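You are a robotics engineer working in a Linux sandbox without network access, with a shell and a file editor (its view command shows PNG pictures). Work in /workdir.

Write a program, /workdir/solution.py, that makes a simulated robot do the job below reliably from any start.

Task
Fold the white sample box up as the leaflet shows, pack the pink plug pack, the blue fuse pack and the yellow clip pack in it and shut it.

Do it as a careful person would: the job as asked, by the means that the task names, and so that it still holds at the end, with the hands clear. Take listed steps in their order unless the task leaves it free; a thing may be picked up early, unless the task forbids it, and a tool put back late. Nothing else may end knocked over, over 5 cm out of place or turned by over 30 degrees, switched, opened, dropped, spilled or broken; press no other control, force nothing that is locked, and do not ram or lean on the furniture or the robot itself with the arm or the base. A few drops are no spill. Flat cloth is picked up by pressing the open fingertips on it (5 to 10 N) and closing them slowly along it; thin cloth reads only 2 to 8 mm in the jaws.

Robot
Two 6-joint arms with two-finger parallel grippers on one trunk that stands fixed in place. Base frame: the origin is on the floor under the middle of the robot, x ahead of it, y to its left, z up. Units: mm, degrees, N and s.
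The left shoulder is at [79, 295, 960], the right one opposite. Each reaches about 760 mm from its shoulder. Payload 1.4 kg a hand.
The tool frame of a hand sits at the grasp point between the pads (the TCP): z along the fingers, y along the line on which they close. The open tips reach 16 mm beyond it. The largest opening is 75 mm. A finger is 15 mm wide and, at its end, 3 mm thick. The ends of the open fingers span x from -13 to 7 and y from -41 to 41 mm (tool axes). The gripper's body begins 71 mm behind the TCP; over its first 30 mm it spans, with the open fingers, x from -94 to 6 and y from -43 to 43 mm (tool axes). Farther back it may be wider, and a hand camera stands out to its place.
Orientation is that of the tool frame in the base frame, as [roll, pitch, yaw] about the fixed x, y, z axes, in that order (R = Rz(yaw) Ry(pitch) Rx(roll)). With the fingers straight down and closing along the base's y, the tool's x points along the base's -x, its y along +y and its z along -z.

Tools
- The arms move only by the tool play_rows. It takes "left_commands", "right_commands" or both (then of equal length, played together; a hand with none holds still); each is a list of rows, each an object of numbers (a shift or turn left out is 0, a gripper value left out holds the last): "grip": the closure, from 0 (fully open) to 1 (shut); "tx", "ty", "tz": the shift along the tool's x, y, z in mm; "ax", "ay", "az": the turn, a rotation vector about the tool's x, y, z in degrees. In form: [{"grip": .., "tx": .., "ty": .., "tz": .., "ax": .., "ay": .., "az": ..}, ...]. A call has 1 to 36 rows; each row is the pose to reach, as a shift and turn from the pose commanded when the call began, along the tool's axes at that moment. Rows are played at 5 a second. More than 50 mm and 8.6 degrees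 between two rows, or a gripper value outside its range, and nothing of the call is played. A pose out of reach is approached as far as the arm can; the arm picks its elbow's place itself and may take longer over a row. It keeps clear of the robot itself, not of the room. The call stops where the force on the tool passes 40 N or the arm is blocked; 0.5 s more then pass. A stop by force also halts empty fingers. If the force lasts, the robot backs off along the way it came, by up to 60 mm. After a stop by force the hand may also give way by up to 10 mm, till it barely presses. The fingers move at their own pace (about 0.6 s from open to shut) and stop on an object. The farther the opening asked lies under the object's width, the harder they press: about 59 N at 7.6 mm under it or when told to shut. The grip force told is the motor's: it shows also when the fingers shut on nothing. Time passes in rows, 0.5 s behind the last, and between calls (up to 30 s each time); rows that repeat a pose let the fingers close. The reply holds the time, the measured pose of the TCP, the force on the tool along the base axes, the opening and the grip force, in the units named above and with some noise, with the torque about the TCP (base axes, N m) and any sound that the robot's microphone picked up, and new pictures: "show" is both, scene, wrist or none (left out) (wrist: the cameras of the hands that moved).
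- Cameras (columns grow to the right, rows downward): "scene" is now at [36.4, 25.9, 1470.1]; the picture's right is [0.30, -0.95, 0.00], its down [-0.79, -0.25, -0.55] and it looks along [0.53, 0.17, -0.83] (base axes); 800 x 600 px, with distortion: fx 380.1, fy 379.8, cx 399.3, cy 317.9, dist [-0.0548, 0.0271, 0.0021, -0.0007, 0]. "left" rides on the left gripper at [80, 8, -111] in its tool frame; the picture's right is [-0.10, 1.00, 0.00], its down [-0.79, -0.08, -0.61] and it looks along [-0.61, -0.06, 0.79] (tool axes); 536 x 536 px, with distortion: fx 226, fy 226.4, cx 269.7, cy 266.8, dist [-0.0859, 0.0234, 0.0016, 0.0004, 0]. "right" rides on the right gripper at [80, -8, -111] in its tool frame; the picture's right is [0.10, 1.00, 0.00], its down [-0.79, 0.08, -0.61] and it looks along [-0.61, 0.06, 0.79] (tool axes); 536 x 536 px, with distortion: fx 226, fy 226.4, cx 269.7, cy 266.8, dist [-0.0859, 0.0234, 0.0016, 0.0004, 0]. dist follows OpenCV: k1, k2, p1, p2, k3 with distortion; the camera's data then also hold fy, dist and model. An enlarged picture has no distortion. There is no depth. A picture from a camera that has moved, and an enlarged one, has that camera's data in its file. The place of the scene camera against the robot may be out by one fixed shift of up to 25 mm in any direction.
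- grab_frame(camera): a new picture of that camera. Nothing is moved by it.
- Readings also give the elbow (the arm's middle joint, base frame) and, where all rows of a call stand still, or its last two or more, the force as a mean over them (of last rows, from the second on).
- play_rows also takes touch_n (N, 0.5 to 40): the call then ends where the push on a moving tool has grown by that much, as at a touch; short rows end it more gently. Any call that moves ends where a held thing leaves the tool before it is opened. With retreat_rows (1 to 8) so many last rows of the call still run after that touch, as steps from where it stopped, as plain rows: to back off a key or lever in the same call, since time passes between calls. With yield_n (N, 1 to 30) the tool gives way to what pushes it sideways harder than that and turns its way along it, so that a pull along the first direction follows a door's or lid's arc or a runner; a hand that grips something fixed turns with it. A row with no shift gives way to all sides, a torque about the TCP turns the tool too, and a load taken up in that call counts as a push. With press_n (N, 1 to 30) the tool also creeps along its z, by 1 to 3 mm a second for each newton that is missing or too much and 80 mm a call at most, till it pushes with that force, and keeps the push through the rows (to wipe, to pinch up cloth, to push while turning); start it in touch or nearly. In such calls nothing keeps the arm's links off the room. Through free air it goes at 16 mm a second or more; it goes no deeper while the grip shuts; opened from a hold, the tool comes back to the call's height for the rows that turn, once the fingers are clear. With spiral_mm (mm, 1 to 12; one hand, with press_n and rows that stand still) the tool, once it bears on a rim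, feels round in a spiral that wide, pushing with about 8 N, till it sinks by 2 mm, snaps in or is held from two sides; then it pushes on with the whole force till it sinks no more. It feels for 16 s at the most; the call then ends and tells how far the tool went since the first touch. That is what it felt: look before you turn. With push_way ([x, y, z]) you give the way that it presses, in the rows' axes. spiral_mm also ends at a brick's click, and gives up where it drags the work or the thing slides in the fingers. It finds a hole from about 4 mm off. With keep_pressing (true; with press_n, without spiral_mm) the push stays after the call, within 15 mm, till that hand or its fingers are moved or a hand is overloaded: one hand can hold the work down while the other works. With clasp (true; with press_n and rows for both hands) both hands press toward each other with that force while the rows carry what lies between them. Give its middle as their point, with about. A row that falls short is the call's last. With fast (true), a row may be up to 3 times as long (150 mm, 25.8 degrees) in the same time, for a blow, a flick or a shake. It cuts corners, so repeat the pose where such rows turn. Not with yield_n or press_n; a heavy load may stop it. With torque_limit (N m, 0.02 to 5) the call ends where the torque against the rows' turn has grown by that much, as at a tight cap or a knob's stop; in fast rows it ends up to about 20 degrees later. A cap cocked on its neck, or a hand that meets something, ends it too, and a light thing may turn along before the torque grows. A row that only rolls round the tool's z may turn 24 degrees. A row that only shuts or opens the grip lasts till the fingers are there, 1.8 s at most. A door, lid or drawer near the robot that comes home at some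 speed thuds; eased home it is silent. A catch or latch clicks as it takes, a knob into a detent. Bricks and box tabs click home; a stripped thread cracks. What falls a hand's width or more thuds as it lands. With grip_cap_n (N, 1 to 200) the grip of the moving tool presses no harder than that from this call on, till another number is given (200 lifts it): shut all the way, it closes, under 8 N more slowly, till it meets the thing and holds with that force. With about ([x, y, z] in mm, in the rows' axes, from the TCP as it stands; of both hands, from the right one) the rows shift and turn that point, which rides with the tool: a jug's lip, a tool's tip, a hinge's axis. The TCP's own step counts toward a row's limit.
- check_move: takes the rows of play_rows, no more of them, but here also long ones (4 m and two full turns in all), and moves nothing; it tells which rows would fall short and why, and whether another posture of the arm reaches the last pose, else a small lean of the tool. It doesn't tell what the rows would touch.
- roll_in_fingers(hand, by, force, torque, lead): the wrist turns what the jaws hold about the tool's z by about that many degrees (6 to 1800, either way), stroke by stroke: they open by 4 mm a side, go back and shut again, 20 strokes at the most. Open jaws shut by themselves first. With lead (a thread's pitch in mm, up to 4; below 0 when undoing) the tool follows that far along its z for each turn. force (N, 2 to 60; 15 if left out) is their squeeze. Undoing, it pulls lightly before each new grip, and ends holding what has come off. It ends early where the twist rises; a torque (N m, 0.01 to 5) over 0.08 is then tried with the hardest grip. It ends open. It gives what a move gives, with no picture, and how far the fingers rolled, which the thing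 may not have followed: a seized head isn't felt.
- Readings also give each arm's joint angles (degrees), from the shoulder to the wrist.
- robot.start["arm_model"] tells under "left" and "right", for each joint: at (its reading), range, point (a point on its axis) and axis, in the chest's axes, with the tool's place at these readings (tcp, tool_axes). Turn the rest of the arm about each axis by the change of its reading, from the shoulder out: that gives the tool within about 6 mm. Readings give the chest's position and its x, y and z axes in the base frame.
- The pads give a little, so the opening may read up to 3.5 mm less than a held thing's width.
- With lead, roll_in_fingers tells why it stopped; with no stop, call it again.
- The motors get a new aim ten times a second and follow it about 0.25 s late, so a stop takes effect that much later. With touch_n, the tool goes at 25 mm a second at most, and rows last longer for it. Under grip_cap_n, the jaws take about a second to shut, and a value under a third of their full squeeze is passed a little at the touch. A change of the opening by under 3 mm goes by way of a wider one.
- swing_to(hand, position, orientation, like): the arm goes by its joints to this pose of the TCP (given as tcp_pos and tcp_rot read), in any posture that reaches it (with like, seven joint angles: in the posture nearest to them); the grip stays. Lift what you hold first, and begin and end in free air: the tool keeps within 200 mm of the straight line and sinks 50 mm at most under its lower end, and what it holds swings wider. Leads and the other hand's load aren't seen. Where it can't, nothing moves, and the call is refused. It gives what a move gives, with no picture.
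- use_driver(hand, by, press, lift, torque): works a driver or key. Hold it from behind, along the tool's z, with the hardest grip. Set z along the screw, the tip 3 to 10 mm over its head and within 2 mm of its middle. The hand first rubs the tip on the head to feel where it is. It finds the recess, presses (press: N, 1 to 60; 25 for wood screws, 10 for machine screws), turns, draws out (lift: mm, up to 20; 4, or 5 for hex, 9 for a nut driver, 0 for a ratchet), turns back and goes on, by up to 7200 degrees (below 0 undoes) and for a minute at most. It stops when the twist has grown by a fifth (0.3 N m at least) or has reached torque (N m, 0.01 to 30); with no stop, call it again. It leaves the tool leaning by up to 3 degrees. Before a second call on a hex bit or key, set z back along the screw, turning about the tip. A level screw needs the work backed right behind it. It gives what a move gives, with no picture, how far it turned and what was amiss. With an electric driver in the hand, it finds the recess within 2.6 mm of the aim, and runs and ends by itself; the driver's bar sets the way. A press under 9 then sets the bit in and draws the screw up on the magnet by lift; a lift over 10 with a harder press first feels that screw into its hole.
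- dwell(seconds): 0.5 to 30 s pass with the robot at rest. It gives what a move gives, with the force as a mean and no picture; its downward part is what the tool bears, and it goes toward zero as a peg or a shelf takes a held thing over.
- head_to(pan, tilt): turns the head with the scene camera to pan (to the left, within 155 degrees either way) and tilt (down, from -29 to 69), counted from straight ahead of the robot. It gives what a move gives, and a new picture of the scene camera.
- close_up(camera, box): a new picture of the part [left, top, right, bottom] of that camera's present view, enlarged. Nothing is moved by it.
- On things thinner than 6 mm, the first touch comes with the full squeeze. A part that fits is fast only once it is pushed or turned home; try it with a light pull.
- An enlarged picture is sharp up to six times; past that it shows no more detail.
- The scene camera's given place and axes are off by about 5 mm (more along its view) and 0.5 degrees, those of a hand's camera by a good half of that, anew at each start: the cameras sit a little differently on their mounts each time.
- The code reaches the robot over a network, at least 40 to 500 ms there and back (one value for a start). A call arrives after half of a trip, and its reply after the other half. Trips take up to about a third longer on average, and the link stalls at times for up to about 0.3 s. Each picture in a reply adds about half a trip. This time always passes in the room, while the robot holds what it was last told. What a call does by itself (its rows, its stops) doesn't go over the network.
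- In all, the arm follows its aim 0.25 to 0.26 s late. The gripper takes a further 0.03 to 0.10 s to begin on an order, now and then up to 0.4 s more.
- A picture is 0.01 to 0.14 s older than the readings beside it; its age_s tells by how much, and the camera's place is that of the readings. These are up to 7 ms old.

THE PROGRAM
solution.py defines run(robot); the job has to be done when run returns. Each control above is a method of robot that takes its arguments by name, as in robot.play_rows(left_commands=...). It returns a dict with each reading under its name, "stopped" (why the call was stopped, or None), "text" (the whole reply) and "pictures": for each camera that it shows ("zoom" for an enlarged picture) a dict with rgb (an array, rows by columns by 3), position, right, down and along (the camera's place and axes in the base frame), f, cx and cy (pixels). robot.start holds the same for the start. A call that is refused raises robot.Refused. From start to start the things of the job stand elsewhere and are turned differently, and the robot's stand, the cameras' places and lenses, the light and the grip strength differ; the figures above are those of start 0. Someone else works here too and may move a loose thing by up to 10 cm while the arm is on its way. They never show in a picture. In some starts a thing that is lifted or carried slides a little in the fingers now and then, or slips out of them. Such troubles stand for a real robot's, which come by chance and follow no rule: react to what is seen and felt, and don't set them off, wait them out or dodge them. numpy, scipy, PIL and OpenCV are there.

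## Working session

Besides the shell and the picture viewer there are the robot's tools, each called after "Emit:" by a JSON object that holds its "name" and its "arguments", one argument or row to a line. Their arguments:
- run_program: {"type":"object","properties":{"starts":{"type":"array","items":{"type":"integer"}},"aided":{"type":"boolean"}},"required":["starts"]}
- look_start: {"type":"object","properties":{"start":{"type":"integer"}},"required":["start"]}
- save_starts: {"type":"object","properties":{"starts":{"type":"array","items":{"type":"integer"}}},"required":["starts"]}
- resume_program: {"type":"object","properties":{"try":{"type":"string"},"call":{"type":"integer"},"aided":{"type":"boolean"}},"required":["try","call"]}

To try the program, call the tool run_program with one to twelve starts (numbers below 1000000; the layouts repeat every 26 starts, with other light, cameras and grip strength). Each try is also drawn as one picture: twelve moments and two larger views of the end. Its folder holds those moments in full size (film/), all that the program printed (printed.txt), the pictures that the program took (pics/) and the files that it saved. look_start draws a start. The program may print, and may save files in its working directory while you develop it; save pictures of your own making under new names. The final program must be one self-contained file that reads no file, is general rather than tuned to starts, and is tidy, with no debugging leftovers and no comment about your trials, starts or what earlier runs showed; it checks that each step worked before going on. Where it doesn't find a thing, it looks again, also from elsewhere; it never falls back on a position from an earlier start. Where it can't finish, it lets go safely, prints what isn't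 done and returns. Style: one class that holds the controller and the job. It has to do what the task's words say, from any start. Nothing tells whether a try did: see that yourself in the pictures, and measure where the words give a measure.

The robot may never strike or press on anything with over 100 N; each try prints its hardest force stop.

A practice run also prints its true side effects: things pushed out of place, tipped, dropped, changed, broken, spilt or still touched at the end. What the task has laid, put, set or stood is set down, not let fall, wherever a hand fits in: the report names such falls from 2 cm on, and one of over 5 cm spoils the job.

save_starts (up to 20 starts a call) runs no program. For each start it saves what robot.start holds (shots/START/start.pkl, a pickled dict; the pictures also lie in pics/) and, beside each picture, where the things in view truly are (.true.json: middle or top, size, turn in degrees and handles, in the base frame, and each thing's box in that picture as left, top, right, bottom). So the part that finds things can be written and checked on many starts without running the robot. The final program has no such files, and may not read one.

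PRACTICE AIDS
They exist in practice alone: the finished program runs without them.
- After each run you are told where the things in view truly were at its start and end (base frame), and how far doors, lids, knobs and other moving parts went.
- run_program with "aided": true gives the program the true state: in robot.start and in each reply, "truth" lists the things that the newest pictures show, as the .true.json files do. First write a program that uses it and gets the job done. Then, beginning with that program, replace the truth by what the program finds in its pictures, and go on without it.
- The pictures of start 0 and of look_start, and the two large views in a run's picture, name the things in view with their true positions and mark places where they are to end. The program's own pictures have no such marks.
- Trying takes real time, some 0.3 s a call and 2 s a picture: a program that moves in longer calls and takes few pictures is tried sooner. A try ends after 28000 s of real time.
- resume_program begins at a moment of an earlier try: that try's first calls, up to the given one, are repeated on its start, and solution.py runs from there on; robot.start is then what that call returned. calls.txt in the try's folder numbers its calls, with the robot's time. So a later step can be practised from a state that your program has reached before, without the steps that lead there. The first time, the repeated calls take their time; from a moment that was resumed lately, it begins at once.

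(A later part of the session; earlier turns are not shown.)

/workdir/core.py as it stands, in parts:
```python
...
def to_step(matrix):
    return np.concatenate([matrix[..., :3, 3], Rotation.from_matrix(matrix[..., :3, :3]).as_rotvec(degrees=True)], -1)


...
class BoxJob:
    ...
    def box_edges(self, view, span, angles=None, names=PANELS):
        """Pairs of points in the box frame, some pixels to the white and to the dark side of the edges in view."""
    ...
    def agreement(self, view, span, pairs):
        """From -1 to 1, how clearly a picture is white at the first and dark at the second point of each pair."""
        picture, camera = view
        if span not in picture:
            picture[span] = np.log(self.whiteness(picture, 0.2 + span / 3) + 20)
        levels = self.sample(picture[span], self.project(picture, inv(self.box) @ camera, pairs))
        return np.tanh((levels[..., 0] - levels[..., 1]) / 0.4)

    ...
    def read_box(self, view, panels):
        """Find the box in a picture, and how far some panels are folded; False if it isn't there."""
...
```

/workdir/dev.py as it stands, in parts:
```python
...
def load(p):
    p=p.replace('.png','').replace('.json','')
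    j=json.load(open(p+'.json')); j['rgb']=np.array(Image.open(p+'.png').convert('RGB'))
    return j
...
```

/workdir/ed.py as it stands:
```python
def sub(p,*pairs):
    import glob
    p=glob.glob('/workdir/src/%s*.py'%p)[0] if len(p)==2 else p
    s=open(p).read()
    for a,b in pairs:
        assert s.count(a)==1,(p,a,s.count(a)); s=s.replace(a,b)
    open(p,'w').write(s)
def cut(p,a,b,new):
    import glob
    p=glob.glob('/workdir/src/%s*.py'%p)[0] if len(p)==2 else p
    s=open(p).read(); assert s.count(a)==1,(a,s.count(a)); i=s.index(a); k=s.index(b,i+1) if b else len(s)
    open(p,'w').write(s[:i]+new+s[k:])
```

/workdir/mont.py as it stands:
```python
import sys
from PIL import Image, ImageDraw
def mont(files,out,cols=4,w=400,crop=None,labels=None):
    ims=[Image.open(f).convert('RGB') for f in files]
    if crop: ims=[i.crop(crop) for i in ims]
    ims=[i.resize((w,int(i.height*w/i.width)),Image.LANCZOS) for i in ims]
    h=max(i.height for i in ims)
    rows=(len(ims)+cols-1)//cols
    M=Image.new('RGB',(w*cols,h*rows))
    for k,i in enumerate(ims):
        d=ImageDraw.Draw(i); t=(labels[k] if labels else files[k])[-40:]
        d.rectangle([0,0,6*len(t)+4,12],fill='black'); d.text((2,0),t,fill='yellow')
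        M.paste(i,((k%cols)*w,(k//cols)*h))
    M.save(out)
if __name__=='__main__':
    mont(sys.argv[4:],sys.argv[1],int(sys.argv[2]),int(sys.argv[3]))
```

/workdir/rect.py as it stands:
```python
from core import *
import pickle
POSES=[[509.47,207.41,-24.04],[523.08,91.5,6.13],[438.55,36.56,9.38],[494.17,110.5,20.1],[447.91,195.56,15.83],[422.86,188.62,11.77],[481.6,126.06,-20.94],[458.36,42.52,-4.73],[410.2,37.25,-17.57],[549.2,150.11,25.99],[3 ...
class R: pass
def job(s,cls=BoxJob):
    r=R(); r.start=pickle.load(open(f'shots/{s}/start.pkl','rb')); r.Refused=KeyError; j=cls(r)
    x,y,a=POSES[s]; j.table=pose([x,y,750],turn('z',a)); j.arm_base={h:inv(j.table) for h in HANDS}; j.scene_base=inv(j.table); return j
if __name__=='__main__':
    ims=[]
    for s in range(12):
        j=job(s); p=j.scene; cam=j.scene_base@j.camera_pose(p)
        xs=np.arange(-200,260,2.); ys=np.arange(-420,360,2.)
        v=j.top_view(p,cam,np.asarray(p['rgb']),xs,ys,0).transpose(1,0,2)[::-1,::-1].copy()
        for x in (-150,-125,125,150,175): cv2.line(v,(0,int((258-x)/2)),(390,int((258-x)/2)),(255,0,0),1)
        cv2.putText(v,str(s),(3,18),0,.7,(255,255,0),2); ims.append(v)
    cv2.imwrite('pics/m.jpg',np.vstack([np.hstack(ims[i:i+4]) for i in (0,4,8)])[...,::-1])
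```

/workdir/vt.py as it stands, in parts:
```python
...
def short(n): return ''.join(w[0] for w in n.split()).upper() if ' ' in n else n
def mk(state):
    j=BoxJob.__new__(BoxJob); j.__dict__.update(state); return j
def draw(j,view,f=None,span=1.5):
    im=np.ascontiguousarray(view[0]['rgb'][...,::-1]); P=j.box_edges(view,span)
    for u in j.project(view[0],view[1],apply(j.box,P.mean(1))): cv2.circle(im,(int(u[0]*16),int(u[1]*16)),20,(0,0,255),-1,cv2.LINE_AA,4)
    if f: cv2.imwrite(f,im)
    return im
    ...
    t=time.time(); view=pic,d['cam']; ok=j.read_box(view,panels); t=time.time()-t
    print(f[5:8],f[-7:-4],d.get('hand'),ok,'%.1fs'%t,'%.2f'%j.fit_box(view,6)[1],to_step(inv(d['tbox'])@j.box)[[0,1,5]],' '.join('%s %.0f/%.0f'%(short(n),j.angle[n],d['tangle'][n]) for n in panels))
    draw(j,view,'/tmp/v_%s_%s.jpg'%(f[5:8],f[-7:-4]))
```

Emit:
{"name": "run_program", "arguments": {
  "starts": [7,0,5],
  "aided": true
}}

```text
start 7: the program ran to its end; ended at 754 s after 136 calls; force stops 0; side effects: none; picture: runs/070_start7/film.png
truly, at the start (base frame, mm): white sample box middle [458.0, 43.0, 751.0], turned -5.0 degrees; pink plug pack middle [357.0, -225.0, 759.0], turned -95.0 degrees; white sample box inside top [458.0, 44.0, 753.0], turned -5.0 degrees; blue fuse pack middle [452.0, -289.0, 759.0], turned 8.0 degrees; yellow clip pack middle [484.0, -187.0, 759.0], turned -68.0 degrees; blue trial plug middle [405.0, -365.0, 794.0], turned -90.0 degrees; white sample box left side middle [365.0, 50.0, 751.0], turned to -0.0 degrees (shut 90.0, open 0.0); white sample box left front ear middle [358.0, -35.0, 751.0], turned to -0.0 degrees (shut 90.0, open 0.0); red trial plug middle [405.0, -430.0, 794.0], turned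 -90.0 degrees; white sample box left back ear middle [372.0, 133.0, 751.0], turned to 0.0 degrees (shut 90.0, open 0.0); white sample box inner wall middle [447.0, -90.0, 751.0], turned to 0.0 degrees (shut 90.0, open 0.0); white twin adaptor middle [507.0, -400.0, 786.0], turned -90.0 degrees; white sample box front wall middle [451.0, -40.0, 751.0], turned to -0.0 degrees (shut 90.0, open 0.0); white sample box wall top middle [449.0, -65.0, 751.0], turned to -0.0 degrees (shut 90.0, open 0.0); white sample box back wall middle [465.0, 126.0, 751.0], turned to -0.0 degrees (shut 90.0, open 0.0); white sample box left lid wing middle [389.0, 213.0, 751.0], turned to 0.0 degrees (shut 90.0, open 0.0)
truly, at the end (base frame, mm): white sample box middle [484.0, 42.0, 752.0], turned 0.0 degrees; pink plug pack middle [357.0, -225.0, 759.0], turned -95.0 degrees; white sample box inside top [484.0, 44.0, 753.0], turned 0.0 degrees; blue fuse pack middle [452.0, -289.0, 759.0], turned 8.0 degrees; yellow clip pack middle [484.0, -187.0, 759.0], turned -68.0 degrees; red trial plug middle [405.0, -430.0, 794.0], turned -90.0 degrees; blue trial plug middle [405.0, -365.0, 794.0], turned -90.0 degrees; orange pilot light middle [390.0, -590.0, 789.0], turned -90.0 degrees; white twin adaptor middle [507.0, -400.0, 786.0], turned -90.0 degrees; pin fit test work board middle [460.0, -590.0, 765.0], turned -90.0 degrees; white sample box left lid wing middle [402.0, 206.0, 752.0], turned to 0.0 degrees (shut 90.0, open 0.0); white sample box lid flap middle [486.0, 276.0, 752.0], turned to 0.0 degrees (shut 90.0, open 0.0); pin fit tester middle [508.0, -590.0, 780.0], turned -90.0 degrees; white sample box left back ear middle [410.0, 125.0, 773.0], turned to -0.2 degrees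 (shut 90.0, open 0.0); white sample box lid middle [485.0, 203.0, 752.0], turned to -0.1 degrees (shut 90.0, open 0.0)
truly, parts that move: white sample box left side turns from 90 (shut) to 0 (open) degrees: -0 at the start, -0 to 137.7 on the way, 82 at the end; white sample box left front ear turns from 90 (shut) to 0 (open) degrees: -0 at the start, -7.2 to -0 on the way, -0.2 at the end; white sample box left back ear turns from 90 (shut) to 0 (open) degrees: 0 at the start, -7.2 to 0.1 on the way, -0.2 at the end; white sample box inner wall turns from 90 (shut) to 0 (open) degrees: 0 at the start, 0 to 0 on the way, 0 at the end; white sample box front wall turns from 90 (shut) to 0 (open) degrees: -0 at the start, -0 to 0.3 on the way, 0.2 at the end; white sample box wall top turns from 90 (shut) to 0 (open) degrees: -0 at the start, -0 to -0 on the way, 0 at the end; white sample box back wall turns from 90 (shut) to 0 (open) degrees: -0 at the start, -0 to 0.2 on the way, 0.1 at the end; white sample box left lid wing turns from 90 (shut) to 0 (open) degrees: 0 at the start, 0 to 0 on the way, 0 at the end
STUCK the box's near side would not fold up

start 0: the program ran to its end; ended at 793 s after 157 calls; force stops 4, the hardest at 44 N; side effects: none; picture: runs/070_start0/film.png
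truly, at the start (base frame, mm): white sample box middle [509.0, 208.0, 751.0], turned -24.0 degrees; pink plug pack middle [416.0, -76.0, 759.0], turned 49.0 degrees; white sample box inside top [510.0, 209.0, 753.0], turned -24.0 degrees; blue fuse pack middle [567.0, -78.0, 759.0], turned 167.0 degrees; yellow clip pack middle [564.0, -9.0, 759.0], turned -68.0 degrees; white sample box left front ear middle [389.0, 168.0, 751.0], turned to -0.0 degrees (shut 90.0, open 0.0); white sample box left side middle [424.0, 246.0, 751.0], turned to -0.0 degrees (shut 90.0, open 0.0); orange pilot light middle [440.0, -390.0, 789.0], turned -90.0 degrees; white sample box front wall middle [475.0, 132.0, 751.0], turned to -0.0 degrees (shut 90.0, open 0.0); white sample box wall top middle [465.0, 109.0, 751.0], turned to -0.0 degrees (shut 90.0, open 0.0); white sample box left back ear middle [458.0, 321.0, 751.0], turned to 0.0 degrees (shut 90.0, open 0.0); white sample box inner wall middle [455.0, 86.0, 751.0], turned to 0.0 degrees (shut 90.0, open 0.0); white sample box back wall middle [543.0, 283.0, 751.0], turned to -0.0 degrees (shut 90.0, open 0.0); white sample box left lid wing middle [501.0, 391.0, 751.0], turned to 0.0 degrees (shut 90.0, open 0.0); pin fit test work board middle [510.0, -390.0, 765.0], turned -90.0 degrees; white sample box right front ear middle [559.0, 92.0, 751.0], turned to -0.0 degrees (shut 90.0, open 0.0)
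truly, at the end (base frame, mm): white sample box middle [508.0, 209.0, 751.0], turned -25.0 degrees; pink plug pack middle [416.0, -76.0, 759.0], turned 49.0 degrees; white sample box inside top [508.0, 210.0, 753.0], turned -25.0 degrees; blue fuse pack middle [567.0, -78.0, 759.0], turned 167.0 degrees; yellow clip pack middle [564.0, -9.0, 759.0], turned -68.0 degrees; orange pilot light middle [440.0, -390.0, 789.0], turned -90.0 degrees; white sample box left back ear middle [474.0, 315.0, 773.0], turned to -0.1 degrees (shut 90.0, open 0.0); white sample box left side middle [440.0, 239.0, 773.0], turned to 81.9 degrees (shut 90.0, open 0.0); red trial plug middle [455.0, -230.0, 794.0], turned -90.0 degrees; white sample box left lid wing middle [500.0, 392.0, 752.0], turned to 0.0 degrees (shut 90.0, open 0.0); pin fit test work board middle [510.0, -390.0, 765.0], turned -90.0 degrees; white sample box left front ear middle [404.0, 162.0, 773.0], turned to -0.1 degrees (shut 90.0, open 0.0); pin fit tester middle [558.0, -390.0, 780.0], turned -90.0 degrees; blue trial plug middle [455.0, -165.0, 794.0], turned -90.0 degrees; white sample box back wall middle [542.0, 284.0, 752.0], turned to 0.1 degrees (shut 90.0, open 0.0); white sample box lid middle [575.0, 355.0, 752.0], turned to -0.1 degrees (shut 90.0, open 0.0)
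truly, parts that move: white sample box left front ear turns from 90 (shut) to 0 (open) degrees: -0 at the start, -7.5 to -0 on the way, -0.1 at the end; white sample box left side turns from 90 (shut) to 0 (open) degrees: -0 at the start, -0 to 137.7 on the way, 81.9 at the end; white sample box front wall turns from 90 (shut) to 0 (open) degrees: -0 at the start, -0 to 0.3 on the way, 0 at the end; white sample box wall top turns from 90 (shut) to 0 (open) degrees: -0 at the start, -0 to -0 on the way, 0 at the end; white sample box left back ear turns from 90 (shut) to 0 (open) degrees: 0 at the start, -7.5 to 0.1 on the way, -0.1 at the end; white sample box inner wall turns from 90 (shut) to 0 (open) degrees: 0 at the start, 0 to 0 on the way, 0 at the end; white sample box back wall turns from 90 (shut) to 0 (open) degrees: -0 at the start, -0 to 0.2 on the way, 0.1 at the end; white sample box left lid wing turns from 90 (shut) to 0 (open) degrees: 0 at the start, 0 to 0 on the way, 0 at the end
STUCK the box's near side would not fold up

start 5: the program ran to its end; ended at 721 s after 132 calls; force stops 1, the hardest at 40 N; side effects: none; picture: runs/070_start5/film.png
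truly, at the start (base frame, mm): white sample box middle [423.0, 189.0, 751.0], turned 12.0 degrees; pink plug pack middle [380.0, -50.0, 759.0], turned -110.0 degrees; white sample box inside top [422.0, 190.0, 753.0], turned 12.0 degrees; blue fuse pack middle [460.0, -130.0, 759.0], turned 178.0 degrees; yellow clip pack middle [494.0, -60.0, 759.0], turned -109.0 degrees; white sample box left side middle [331.0, 170.0, 751.0], turned to -0.0 degrees (shut 90.0, open 0.0); white sample box left front ear middle [349.0, 86.0, 751.0], turned to -0.0 degrees (shut 90.0, open 0.0); blue trial plug middle [405.0, -215.0, 794.0], turned -90.0 degrees; white sample box left back ear middle [315.0, 251.0, 751.0], turned to 0.0 degrees (shut 90.0, open 0.0); white sample box front wall middle [439.0, 107.0, 751.0], turned to -0.0 degrees (shut 90.0, open 0.0); red trial plug middle [405.0, -280.0, 794.0], turned -90.0 degrees; white sample box wall top middle [444.0, 83.0, 751.0], turned to -0.0 degrees (shut 90.0, open 0.0); white sample box inner wall middle [449.0, 59.0, 751.0], turned to 0.0 degrees (shut 90.0, open 0.0); white sample box back wall middle [406.0, 270.0, 751.0], turned to -0.0 degrees (shut 90.0, open 0.0); white sample box left lid wing middle [308.0, 332.0, 751.0], turned to 0.0 degrees (shut 90.0, open 0.0); white twin adaptor middle [507.0, -250.0, 786.0], turned -90.0 degrees
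truly, at the end (base frame, mm): white sample box middle [441.0, 195.0, 751.0], turned 12.0 degrees; pink plug pack middle [380.0, -50.0, 759.0], turned -110.0 degrees; white sample box inside top [440.0, 197.0, 753.0], turned 12.0 degrees; blue fuse pack middle [460.0, -130.0, 759.0], turned 178.0 degrees; yellow clip pack middle [494.0, -60.0, 759.0], turned -109.0 degrees; orange pilot light middle [390.0, -440.0, 789.0], turned -90.0 degrees; white sample box left lid wing middle [326.0, 338.0, 752.0], turned to 0.0 degrees (shut 90.0, open 0.0); white sample box lid flap middle [392.0, 425.0, 752.0], turned to 0.0 degrees (shut 90.0, open 0.0); white sample box left back ear middle [351.0, 260.0, 773.0], turned to -0.1 degrees (shut 90.0, open 0.0); red trial plug middle [405.0, -280.0, 794.0], turned -90.0 degrees; white sample box lid middle [407.0, 353.0, 752.0], turned to -0.2 degrees (shut 90.0, open 0.0); pin fit test work board middle [460.0, -440.0, 765.0], turned -90.0 degrees; blue trial plug middle [405.0, -215.0, 794.0], turned -90.0 degrees; white sample box back wall middle [423.0, 276.0, 752.0], turned to 0.1 degrees (shut 90.0, open 0.0); pin fit tester middle [508.0, -440.0, 780.0], turned -90.0 degrees; white sample box right lid wing middle [487.0, 373.0, 752.0], turned to -0.0 degrees (shut 90.0, open 0.0)
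truly, parts that move: white sample box left side turns from 90 (shut) to 0 (open) degrees: -0 at the start, -0 to 138.5 on the way, 82.4 at the end; white sample box left front ear turns from 90 (shut) to 0 (open) degrees: -0 at the start, -9.4 to 0.3 on the way, -0.1 at the end; white sample box left back ear turns from 90 (shut) to 0 (open) degrees: 0 at the start, -9.4 to 0.3 on the way, -0.1 at the end; white sample box front wall turns from 90 (shut) to 0 (open) degrees: -0 at the start, -0 to 0.5 on the way, 0 at the end; white sample box wall top turns from 90 (shut) to 0 (open) degrees: -0 at the start, -0 to -0 on the way, -0 at the end; white sample box inner wall turns from 90 (shut) to 0 (open) degrees: 0 at the start, 0 to 0 on the way, -0 at the end; white sample box back wall turns from 90 (shut) to 0 (open) degrees: -0 at the start, -0 to 0.2 on the way, 0.1 at the end; white sample box left lid wing turns from 90 (shut) to 0 (open) degrees: 0 at the start, 0 to 0 on the way, 0 at the end
STUCK the box's near side would not fold up
```

```bash
cd /workdir; for s in 7 0 5; do W=150 ./lg runs/070_start$s | grep -v "cal .* [56] " | head -26; done
```

```text
runs/070_start7
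# [463.4  38.5 744.5  -4.5] [('pink', [-77.0, -276.0, -90.0]), ('blue', [23.0, -331.0, 13.0]), ('yell', [46.0, -227.0, -63.0])]
# 20   cal left 7 True [ 0.2  0.4  0.  -3.1  1.7 -0.3] res [1.  0.7 0.5 0.4 1.  0.6] sag [-0.1 -0.1 -0.1 -0.1 -0.1 -0.1]
# 22 LOOK t49/59/6 0.92 [-0.9  0.3  0. ] 
# 37   cal right 7 True [ 0.4  0.   0.6  3.9  3.5 -0.2] res [0.8 0.7 0.9 1.2 0.9 0.5] sag [ 0.2  0.   0.2 -0.1  0.1  0.2]
# 39 LOOK t95/106/10 0.92 [-0.9  0.3  0. ] 
#   pinch near side 30 left [-71.5   0. ] (-1, 15)
# 41   glance 0.73 [-1.5 -1.2  0.2]
# 47 LOOK t121/146/12 0.89 [20.9  2.7  3.9] NS=16/18
#   pinch near side 30 left [-71.5  45. ] (-1, 15)
# 49   glance 0.69 [-1.2 -1.   0.3]
# 55 LOOK t146/193/14 0.84 [21.2  2.4  3.9] NS=61/62
#   pinch near side 30 left [-71.5  22. ] (-1, 30)
# 57   glance 0.78 [-0.6 -2.2 -0.5]
# 66 LOOK t232/353/16 0.81 [21.5  2.5  3.9] NS=79/81
#   pinch near side 26 left [-71.5   0. ] (-1, 30)
# 68   glance 0.77 [-0.3 -2.5 -0.5]
# 77 LOOK t319/533/18 0.81 [22.4  2.2  4.1] NS=80/82
#   pinch near side 26 left [-71.5   0. ] (-1, 30)
# 81   glance 0.76 [-0.  -2.8 -0.6]
# 90 LOOK t407/708/21 0.79 [22.7  1.9  4.2] NS=80/82
#   pinch near side 26 left [-71.5   0. ] (-1, 30)
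# 93   glance 0.76 [ 0.5 -1.5 -0.6]
# 102 LOOK t495/880/23 0.79 [23.3  1.7  4.3] NS=80/82
#   pinch near side 26 left [-71.5  22. ] (-1, 30)
# 104   glance 0.79 [-0.3 -2.5 -0.7]
runs/070_start0
# [504.7 209.1 743.1 -24. ] [('pink', [31.0, -297.0, 73.0]), ('blue', [169.0, -238.0, -169.0]), ('yell', [139.0, -176.0, -44.0])]
# 20   cal left 7 True [ 0.1  0.   0.7  0.7  1.  -2.6] res [0.5 1.  0.6 0.8 0.8 0.2] sag [-0.1  0.1 -0.2  0.  -0.   0.1]
# 22 LOOK t45/57/6 0.96 [-0.6 -0.6  0. ] 
# 37   cal right 7 True [-0.1  0.2  0.7 -1.7 -1.4  1.8] res [0.6 1.3 0.9 0.8 0.7 0.6] sag [-0.1  0.1 -0.   0.  -0.  -0.1]
# 39 LOOK t90/105/10 0.96 [-0.6 -0.6  0. ] 
#   pinch near side 26 left [-71.5   0. ] (-1, 0)
# 41   glance 0.74 [-3.5  1.8  1.2]
43 play_rows 101.4 [([-4.7, 1.1, 2.9], 56.8), ([0.0, 0.1, 0.2], 74.9)] ['stopped in row 14 (left hand): the force on the tool passed its limit at 44 N
# 48 LOOK t109/137/12 0.94 [5.4 0.  0. ] NS=17/18
#   pinch near side 26 left [-71.5   0. ] (1, 0)
# 52   glance 0.83 [-3.9 -1.8 -0.9]
# 58 LOOK t136/183/14 0.95 [ 4.2 -0.3 -0.1] NS=68/69
#   pinch near side 22 left [-71.5   0. ] (1, 0)
# 60   glance 0.68 [-3.9 -1.6 -0.7]
62 play_rows 148.2 [([0.0, 0.0, 0.6], 70.0), ([-0.1, 0.3, -0.1], 74.9)] ['stopped in row 2 (left hand): the force on the tool passed its limit at 40 N
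# 70 LOOK t220/303/16 0.95 [ 3.9  0.  -0.1] NS=68/69
#   pinch near side 22 left [-71.5   0. ] (1, 0)
# 72   glance 0.71 [-3.6 -1.4 -0.4]
# 81 LOOK t306/468/18 0.83 [ 3.7  0.  -0.1] NS=65/81
#   pinch near side 22 left [-71.5   0. ] (1, 0)
# 83   glance 0.53 [-3.6 -0.3  0.3]
# 85 LOOK t319/492/19 0.83 [ 3.7  0.  -0.1] 
# 95 LOOK t403/667/21 0.84 [ 2.1 -0.3 -0.2] NS=65/81
#   pinch near side 22 left [-71.5   0. ] (1, 0)
# 97   glance 0.51 [-3.6  0.   0.3]
runs/070_start5
# [408.3 177.1 740.   11.7] [('pink', [-92.0, -225.0, -122.0]), ('blue', [-30.0, -320.0, 166.0]), ('yell', [18.0, -258.0, -121.0])]
# 21   cal left 7 True [ 0.1 -0.1  0.8 -1.6  1.8 -2. ] res [0.7 0.3 0.7 1.1 0.9 0.7] sag [ 0.   0.   0.1 -0.1  0.1  0. ]
# 23 LOOK t65/70/6 0.93 [-0.7  0.   0. ] 
# 40 LOOK t120/128/10 0.92 [-0.7  0.   0. ] 
#   pinch near side 30 left [-71.5   0. ] (1, 0)
# 42   glance 0.81 [-2.1 -1.1 -1.2]
# 48 LOOK t145/173/12 0.87 [8.9 0.6 0.4] NS=22/24
#   pinch near side 30 left [-71.5   0. ] (1, 0)
# 50   glance 0.67 [-1.1 -0.5 -0.7]
# 56 LOOK t171/220/14 0.88 [18.1  1.3  0.4] NS=32/34
#   pinch near side 30 left [-71.5   0. ] (1, 0)
# 58   glance 0.68 [-1.1 -0.3 -0.7]
# 64 LOOK t197/270/16 0.81 [17.2  1.3  0.4] NS=60/72
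#   pinch near side 30 left [-71.5   0. ] (1, 0)
# 66   glance 0.67 [-2.3 -0.2 -0.5]
67 play_rows 207.0 [([-0.6, 0.0, 1.8], 74.5), ([-0.1, 0.1, 0.7], 75.1)] ['stopped in row 7 (left hand): the force on the tool passed its limit at 40 N
# 76 LOOK t285/448/18 0.81 [16.5  1.5  0.3] NS=79/81
#   pinch near side 30 left [-71.5  22. ] (1, 0)
# 78   glance 0.71 [-0.9  0.  -0.3]
# 87 LOOK t372/626/20 0.84 [16.8  1.5  0.3] NS=81/82
#   pinch near side 30 left [-71.5  22. ] (1, 0)
# 89   glance 0.72 [-0.8  0.3 -0.4]
# 98 LOOK t458/780/21 0.84 [17.1  1.9  0.4] NS=81/82
#   pinch near side 30 left [-71.5  22. ] (1, 0)
# 101   glance 0.74 [-0.6  0.3 -0.5]
```

```bash
cd /workdir
for r in 052 053 054 057; do echo == $r; grep "^#.*miss" runs/${r}_start7/log.txt | sed -e 's/ex \[[^]]*\]//' -e 's/  */ /g' | cut -c1-150 | awk 'NR%2==0' | tail -14; done; cat exp/e32.py
```

```text
== 052
# 170 miss [-1.3 -1.3 0.7] F [1. 1. 0.] w0 front=0 rim=13 inner=7 NFE=78 FFE=94 NS=82 FS=78
# 174 miss [0.6 5.4 2.9] F [-2. -5. 2.] w0 front=-0 rim=22 inner=12 NFE=78 FFE=94 NS=82 FS=78
# 178 miss [-1.2 -3.7 1.2] F [ 0. -3. -3.] w0 front=17 rim=31 inner=17 NFE=78 FFE=94 NS=82 FS=78
# 182 miss [ 0.2 -2.4 0.5] F [-1. -2. -2.] w10 front=52 rim=27 inner=15 NFE=79 FFE=94 NS=80 FS=78
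# 186 miss [ 0.1 -3.1 -2.5] F [-3. -2. 1.] w38 front=80 rim=26 inner=14 NFE=87 FFE=94 NS=78 FS=78
# 190 miss [ 0. 2.5 -0.5] F [-1. -2. 5.] w38 front=92 rim=36 inner=21 NFE=98 FFE=99 NS=78 FS=78
# 194 miss [0.2 3.5 0.8] F [-1. -3. 9.] w38 front=92 rim=30 inner=58 NFE=96 FFE=97 NS=78 FS=78
# 198 miss [0.3 3.1 1.2] F [-1. -3. 9.] w38 front=92 rim=32 inner=59 NFE=97 FFE=97 NS=79 FS=79
# 202 miss [ 0.3 2.4 -5.1] F [-2. -4. 11.] w31 front=92 rim=34 inner=62 NFE=97 FFE=97 NS=80 FS=80
# 206 miss [-0.7 -4.4 4.5] F [-0. -3. 9.] w31 front=91 rim=28 inner=88 NFE=93 FFE=93 NS=81 FS=81
== 053
# 183 miss [2.1 0.6 0.9] F [-1. -2. 14.] w25 front=92 rim=38 inner=29 NFE=99 FFE=99 NS=78 FS=78
# 187 miss [2.4 1. 6.4] F [ 0. -0. 12.] w25 front=91 rim=36 inner=71 NFE=95 FFE=96 NS=82 FS=82
# 191 miss [ 2.1 6. 11.2] F [-1. 1. 6.] w25 front=88 rim=36 inner=97 NFE=89 FFE=89 NS=84 FS=84
# 195 miss [ 2.4 4.4 10. ] F [-0. 1. 5.] w25 front=88 rim=35 inner=100 NFE=89 FFE=89 NS=84 FS=84
# 199 miss [ 2.7 2. 14. ] F [-0. 1. 5.] w25 front=88 rim=35 inner=103 NFE=89 FFE=89 NS=84 FS=84
# 203 miss [ 2.3 1.4 15.5] F [-1. 1. 4.] w25 front=89 rim=35 inner=106 NFE=89 FFE=89 NS=85 FS=85
# 207 miss [ 2.1 1.4 17.3] F [-1. 1. 3.] w25 front=89 rim=35 inner=109 NFE=89 FFE=89 NS=85 FS=85
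# 211 miss [ 0. 1. 12.7] F [-0. 1. 3.] w22 front=89 rim=35 inner=112 NFE=89 FFE=89 NS=85 FS=85
# 215 miss [ 0.2 1.2 13.1] F [-3. -1. 4.] w22 front=89 rim=35 inner=112 NFE=89 FFE=89 NS=85 FS=85
# 220 miss [-3.3 -1.5 7.3] F [5. 2. 3.] w20 front=91 rim=32 inner=123 NFE=90 FFE=90 NS=86 FS=86
# 224 miss [-4.1 -2.4 1.3] F [4. 2. 0.] w17 front=90 rim=36 inner=124 NFE=90 FFE=90 NS=86 FS=86
# 228 miss [-3.5 -2.2 1.6] F [2. 1. 0.] w17 front=91 rim=38 inner=124 NFE=90 FFE=90 NS=87 FS=87
# 232 miss [-2.7 -1.9 -3.6] F [ 0. -2. -2.] w10 front=91 rim=51 inner=123 NFE=90 FFE=90 NS=87 FS=87
# 236 miss [-1.6 -1.6 -2.5] F [ 2. 1. -1.] w9 front=91 rim=56 inner=121 NFE=90 FFE=90 NS=87 FS=87
== 054
# 244 miss [0. 0. 0.] F [1. 1. 8.] w9 front=91 rim=59 inner=120 NFE=90 FFE=90 NS=88 FS=88
# 248 miss [0. 0. 0.] F [ 1. 1. 22.] w8 front=91 rim=59 inner=120 NFE=90 FFE=90 NS=88 FS=88
# 255 miss [-32.5 -44.2 -62.2] F [-2. 0. 1.] w0 front=91 rim=60 inner=120 NFE=90 FFE=90 NS=88 FS=88
# 259 miss [-32.7 -44.1 -62.3] F [-1. 1. 0.] w0 front=91 rim=60 inner=120 NFE=90 FFE=90 NS=88 FS=88
# 263 miss [0. 0. 0.] F [-1. -2. 5.] w9 front=91 rim=60 inner=120 NFE=90 FFE=90 NS=88 FS=88
# 267 miss [0. 0. 0.] F [-1. -2. 5.] w9 front=91 rim=60 inner=120 NFE=90 FFE=90 NS=88 FS=88
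== 057
# 254 miss [-1.7 -3.2 -3.2] F [ 0. -1. 2.] w20 front=47 rim=57 inner=20 NS=78
# 258 miss [-1. -1.3 -3.8] F [-0. -1. 1.] w20 front=57 rim=58 inner=20 NS=77
# 262 miss [-0.9 -1.3 -6. ] F [-1. -3. 3.] w22 front=73 rim=49 inner=20 NS=76
# 266 miss [-0.9 -3.2 -6.4] F [-1. -4. 3.] w22 front=76 rim=49 inner=20 NS=76
# 270 miss [-0.7 2. -0.1] F [-0. -3. 1.] w30 front=79 rim=52 inner=20 NS=76
# 274 miss [ 0.4 -0.8 0.8] F [-1. -4. 7.] w31 front=92 rim=52 inner=36 NS=82
# 278 miss [ 0.2 -2.3 -3. ] F [-1. -4. 11.] w27 front=91 rim=65 inner=36 NS=87
# 282 miss [ 6.8 -0.1 24.8] F [0. 0. 3.] w25 front=88 rim=96 inner=62 NS=90
# 286 miss [ 6.2 1.6 23.8] F [-1. 1. -2.] w25 front=88 rim=96 inner=62 NS=90
# 290 miss [ 5.7 2.4 19.7] F [-1. 2. -3.] w18 front=88 rim=79 inner=88 NS=89
# 294 miss [ 4.4 3.5 14.6] F [-2. 1. -3.] w17 front=89 rim=78 inner=90 NS=89
# 299 miss [-0.1 5. 5.1] F [-1. 1. -1.] w10 front=90 rim=70 inner=108 NS=88
# 303 miss [0.1 4.8 4. ] F [-2. -1. -1.] w10 front=90 rim=70 inner=109 NS=88
# 308 miss [0. 0. 0.] F [-1. -1. -1.] w9 front=90 rim=74 inner=106 NS=88
def run(robot):
    j=Dev(robot,STATE); h='right'; z=np.zeros(3)
    T=inv(j.box)@j.where(h)
    j.move(h,[j.pushing(h,pose([0,0,-3])@T,[0,0,-6])],12,0,rest=5,grip_cap_n=25); j.trace(h,z,z); j.save()
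    j.move(h,[],12,0,rest=20); j.trace(h,z,z)
    j.move(h,[],12,0,rest=8,grip_cap_n=60); j.trace(h,z,z)
    j.move(h,[j.pushing(h,pose([0,0,-3])@T,[0,0,-20])],12,0,rest=15); j.trace(h,z,z)
    j.move(h,[j.pushing(h,pose([0,0,-3])@T,[0,0,-4])],12,0,rest=5,grip_cap_n=15); j.trace(h,z,z); j.save()
    L=inv(j.box)@j.where('left'); j.say(L[:3,:3].round(2).tolist())
    P=tool((20,-56,49),0,0,48)
    j.let_up('left'); j.move('left',[pose([0,40,20])@P]); j.follow('left',[pose([0,0,8])@P],[pose([0,0,8])@P],[0],1.5)
    A=inv(j.box)@j.aim('left')
    for f in (3,10,16,22):
        j.move('left',[j.pushing('left',pose([0,0,-8])@A,[0,0,-f])],12,rest=5); j.st('press','left'); j.trace(h,z,z)
    j.save(); j.snap('b',(0,-50,20),100)
```

```bash
cd /workdir && grep "^#.*miss" runs/055_start7/log.txt | sed -e 's/  */ /g' -e 's/\[ /[/g' | cut -c1-110 | head -40; grep -h "stopped in" runs/070*/log.txt | cut -c1-420 | head -3
```

```text
# 168 miss [-3.6 -1.3 -0.1] ex [-3. -1. -0.] F [-1. -1. 0.] w0 front=0 rim=13 inner=7
# 170 miss [-2. -1.5 -1.3] ex [-4. -2. -1.] F [-1. -2. 1.] w0 front=0 rim=13 inner=7
# 172 miss [-2.3 -0.3 -2.7] ex [-6. -2. -3.] F [2. -1. -0.] w0 front=-0 rim=14 inner=8
# 174 miss [-2.5 -0.6 -2.5] ex [-7. -3. -5.] F [-2. -7. 1.] w0 front=-0 rim=23 inner=14
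# 176 miss [-2.1 2.9 -4. ] ex [-9. -1. -7.] F [-0. -7. 4.] w0 front=-0 rim=31 inner=19
# 178 miss [-2.1 0.1 -10.3] ex [-10. -1. -15.] F [-3. -8. 6.] w0 front=-0 rim=44 inner=27
# 180 miss [-2.5 -2.4 -10.4] ex [-12. -2. -22.] F [1. -6. 12.] w0 front=-0 rim=45 inner=28
# 182 miss [-2.4 8.1 -4.4] ex [-14. 3. -25.] F [3. -6. 10.] w0 front=-0 rim=33 inner=23
# 184 miss [-2.3 15.2 2.3] ex [-15. 14. -23.] F [1. -12. 8.] w0 front=-0 rim=26 inner=18
# 186 miss [-1.9 27.3 4.8] ex [-17. 25. -20.] F [-1. -13. 8.] w0 front=-0 rim=25 inner=17
# 188 miss [-2.3 4.9 -10.5] ex [-18. 25. -25.] F [-3. -9. 14.] w0 front=2 rim=63 inner=62
# 190 miss [2.6 -62.9 8.9] ex [-16. -19. -19.] F [0. 1. 2.] w0 front=1 rim=48 inner=29
# 192 miss [5.6 -21.6 8.8] ex [-12. -25. -13.] F [2. 1. 0.] w0 front=1 rim=48 inner=29
# 194 miss [6.2 -25.3 4.2] ex [-8. -25. -10.] F [0. 0. -1.] w0 front=1 rim=48 inner=29
# 196 miss [0.6 -28.5 -0.9] ex [-8. -25. -10.] F [-1. 0. -0.] w0 front=1 rim=48 inner=29
# 198 miss [0.5 -28.5 -0.8] ex [-7. -25. -11.] F [-1. -1. -1.] w0 front=1 rim=48 inner=29
# 200 miss [-0.6 -27.8 -1.1] ex [-8. -25. -12.] F [-0. -0. 0.] w0 front=1 rim=48 inner=29
# 202 miss [7.5 -11.3 16.8] ex [-2. -25. 0.] F [-2. -1. 0.] w0 front=1 rim=48 inner=29
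# 204 miss [5.7 -9.8 10. ] ex [2. -25. 7.] F [-1. -0. -0.] w0 front=1 rim=48 inner=29
# 206 miss [1.5 -9.2 4.4] ex [3. -25. 10.] F [-1. -0. -1.] w0 front=1 rim=48 inner=29
# 208 miss [0.8 -9.2 1.7] ex [3. -25. 11.] F [1. 0. -1.] w0 front=1 rim=48 inner=29
# 210 miss [5.7 11.8 6.2] ex [7. -17. 16.] F [-1. -0. 0.] w0 front=1 rim=48 inner=29
# 212 miss [0.5 4.5 2.1] ex [7. -14. 17.] F [-1. -1. 0.] w0 front=1 rim=48 inner=29
# 214 miss [-0.4 1.7 1. ] ex [7. -12. 18.] F [-1. -1. 0.] w0 front=1 rim=48 inner=29
# 216 miss [-10.2 8.7 -15.2] ex [0. -6. 7.] F [-0. 0. -0.] w0 front=1 rim=48 inner=29
# 218 miss [-6. 3.2 -10. ] ex [-4. -4. 0.] F [-1. -0. 1.] w0 front=1 rim=48 inner=29
# 220 miss [0.5 1.8 2.1] ex [-4. -3. 2.] F [2. 1. -1.] w0 front=1 rim=46 inner=27
# 223 miss [-3.1 -1.6 -1.1] ex [-2. -1. -1.] F [-3. -2. 1.] w44 front=1 rim=46 inner=27
# 225 miss [-3.5 -0.2 -0.8] ex [-5. -1. -1.] F [1. 0. 1.] w44 front=1 rim=46 inner=27
# 227 miss [-1.2 4. 2.3] ex [-5. 2. 0.] F [0. -0. -0.] w2 front=1 rim=52 inner=28
# 229 miss [-0.5 3.7 -6. ] ex [-6. 4. -4.] F [-3. -5. -2.] w2 front=37 rim=37 inner=15
# 231 miss [-0.5 3.1 -5.8] ex [-6. 6. -8.] F [-2. -5. -0.] w2 front=37 rim=38 inner=15
# 233 miss [-0.4 3.7 -3.6] ex [-6. 9. -10.] F [-2. -7. -0.] w2 front=34 rim=42 inner=15
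# 235 miss [-0.5 2.2 -3.4] ex [-7. 10. -13.] F [-3. -8. 1.] w2 front=52 rim=37 inner=10
# 237 miss [-0.4 -3.3 -3.7] ex [-7. 8. -15.] F [2. -4. 3.] w3 front=71 rim=30 inner=-2
# 239 miss [2.8 -9.2 20.9] ex [-5. 2. -1.] F [1. 1. -0.] w44 front=30 rim=48 inner=20
# 241 miss [1.1 -3. 7.4] ex [-4. -0. 4.] F [-0. 0. -0.] w44 front=30 rim=48 inner=20
43 play_rows 101.4 [([-4.7, 1.1, 2.9], 56.8), ([0.0, 0.1, 0.2], 74.9)] ['stopped in row 14 (left hand): the force on the tool passed its limit at 44 N (the readings are from after the stop); the commanded pose is now the measured one'] stopped in row 14 (left hand): the force on the tool passed its limit at 44 N (the readings are from after the stop); the commanded pose is now the measured one
62 play_rows 148.2 [([0.0, 0.0, 0.6], 70.0), ([-0.1, 0.3, -0.1], 74.9)] ['stopped in row 2 (left hand): the force on the tool passed its limit at 40 N (the readings are from after the stop); the commanded pose is now the measured one'] stopped in row 2 (left hand): the force on the tool passed its limit at 40 N (the readings are from after the stop); the commanded pose is now the measured one
119 play_rows 526.2 [([0.8, -0.3, 1.2], 63.4), ([0.3, -0.6, 0.5], 74.9)] ['stopped in row 5 (left hand): the force on the tool passed its limit at 40 N (the readings are from after the stop); the commanded pose is now the measured one'] stopped in row 5 (left hand): the force on the tool passed its limit at 40 N (the readings are from after the stop); the commanded pose is now the measured one
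```

```bash
cd /workdir && cat > vt2.py <<'E'
from vt import *
fs=[f for a in sys.argv[1:] for f in sorted(glob.glob(a))]
for f in fs:
    d=pickle.load(open(f,'rb')); j=mk(d['state']); pic={k:v for k,v in d['pic'].items() if isinstance(k,str)}; view=pic,d['cam']
    t=time.time(); ok=j.read_box(view,d['panels']); t=time.time()-t; T=d['truth']
    print(f[5:-4],ok,'%.1fs'%t,'%.2f'%j.agreement(view,1.5,j.box_edges(view,1.5)).mean(),to_step(j.box)[[0,1,5]],' '.join('%s %.0f/%.0f'%(short(n),j.angle[n],T.get(n,-99)) for n in d['panels']))
    draw(j,view,'/tmp/v_%s.jpg'%f[5:-4].replace('/','_'))
E
python3 vt2.py runs/070_start0/look_081.pkl runs/070_start5/look_064.pkl; python3 - <<'E'
import pickle,cv2
for s in (0,5,7):
    p=pickle.load(open(f'/workdir/runs/070_start{s}/packs.pkl','rb'))[0]; cv2.imwrite(f'/tmp/p{s}.png',p['rgb'][...,::-1])
p=pickle.load(open('/workdir/runs/070_start0/look_081.pkl','rb'))['pic']; cv2.imwrite('/tmp/q.png',p['rgb'][...,::-1])
E
python3 mont.py pics/m.jpg 3 520 /tmp/v_070_start0_look_081.jpg /tmp/q.png /tmp/v_070_start5_look_064.jpg /tmp/p0.png /tmp/p5.png /tmp/p7.png
```

```text
070_start0/look_081 True 1.2s 0.83 [ 3.7  0.  -0.1] NS 65/81
070_start5/look_064 True 1.4s 0.81 [17.2  1.3  0.4] NS 60/72
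```

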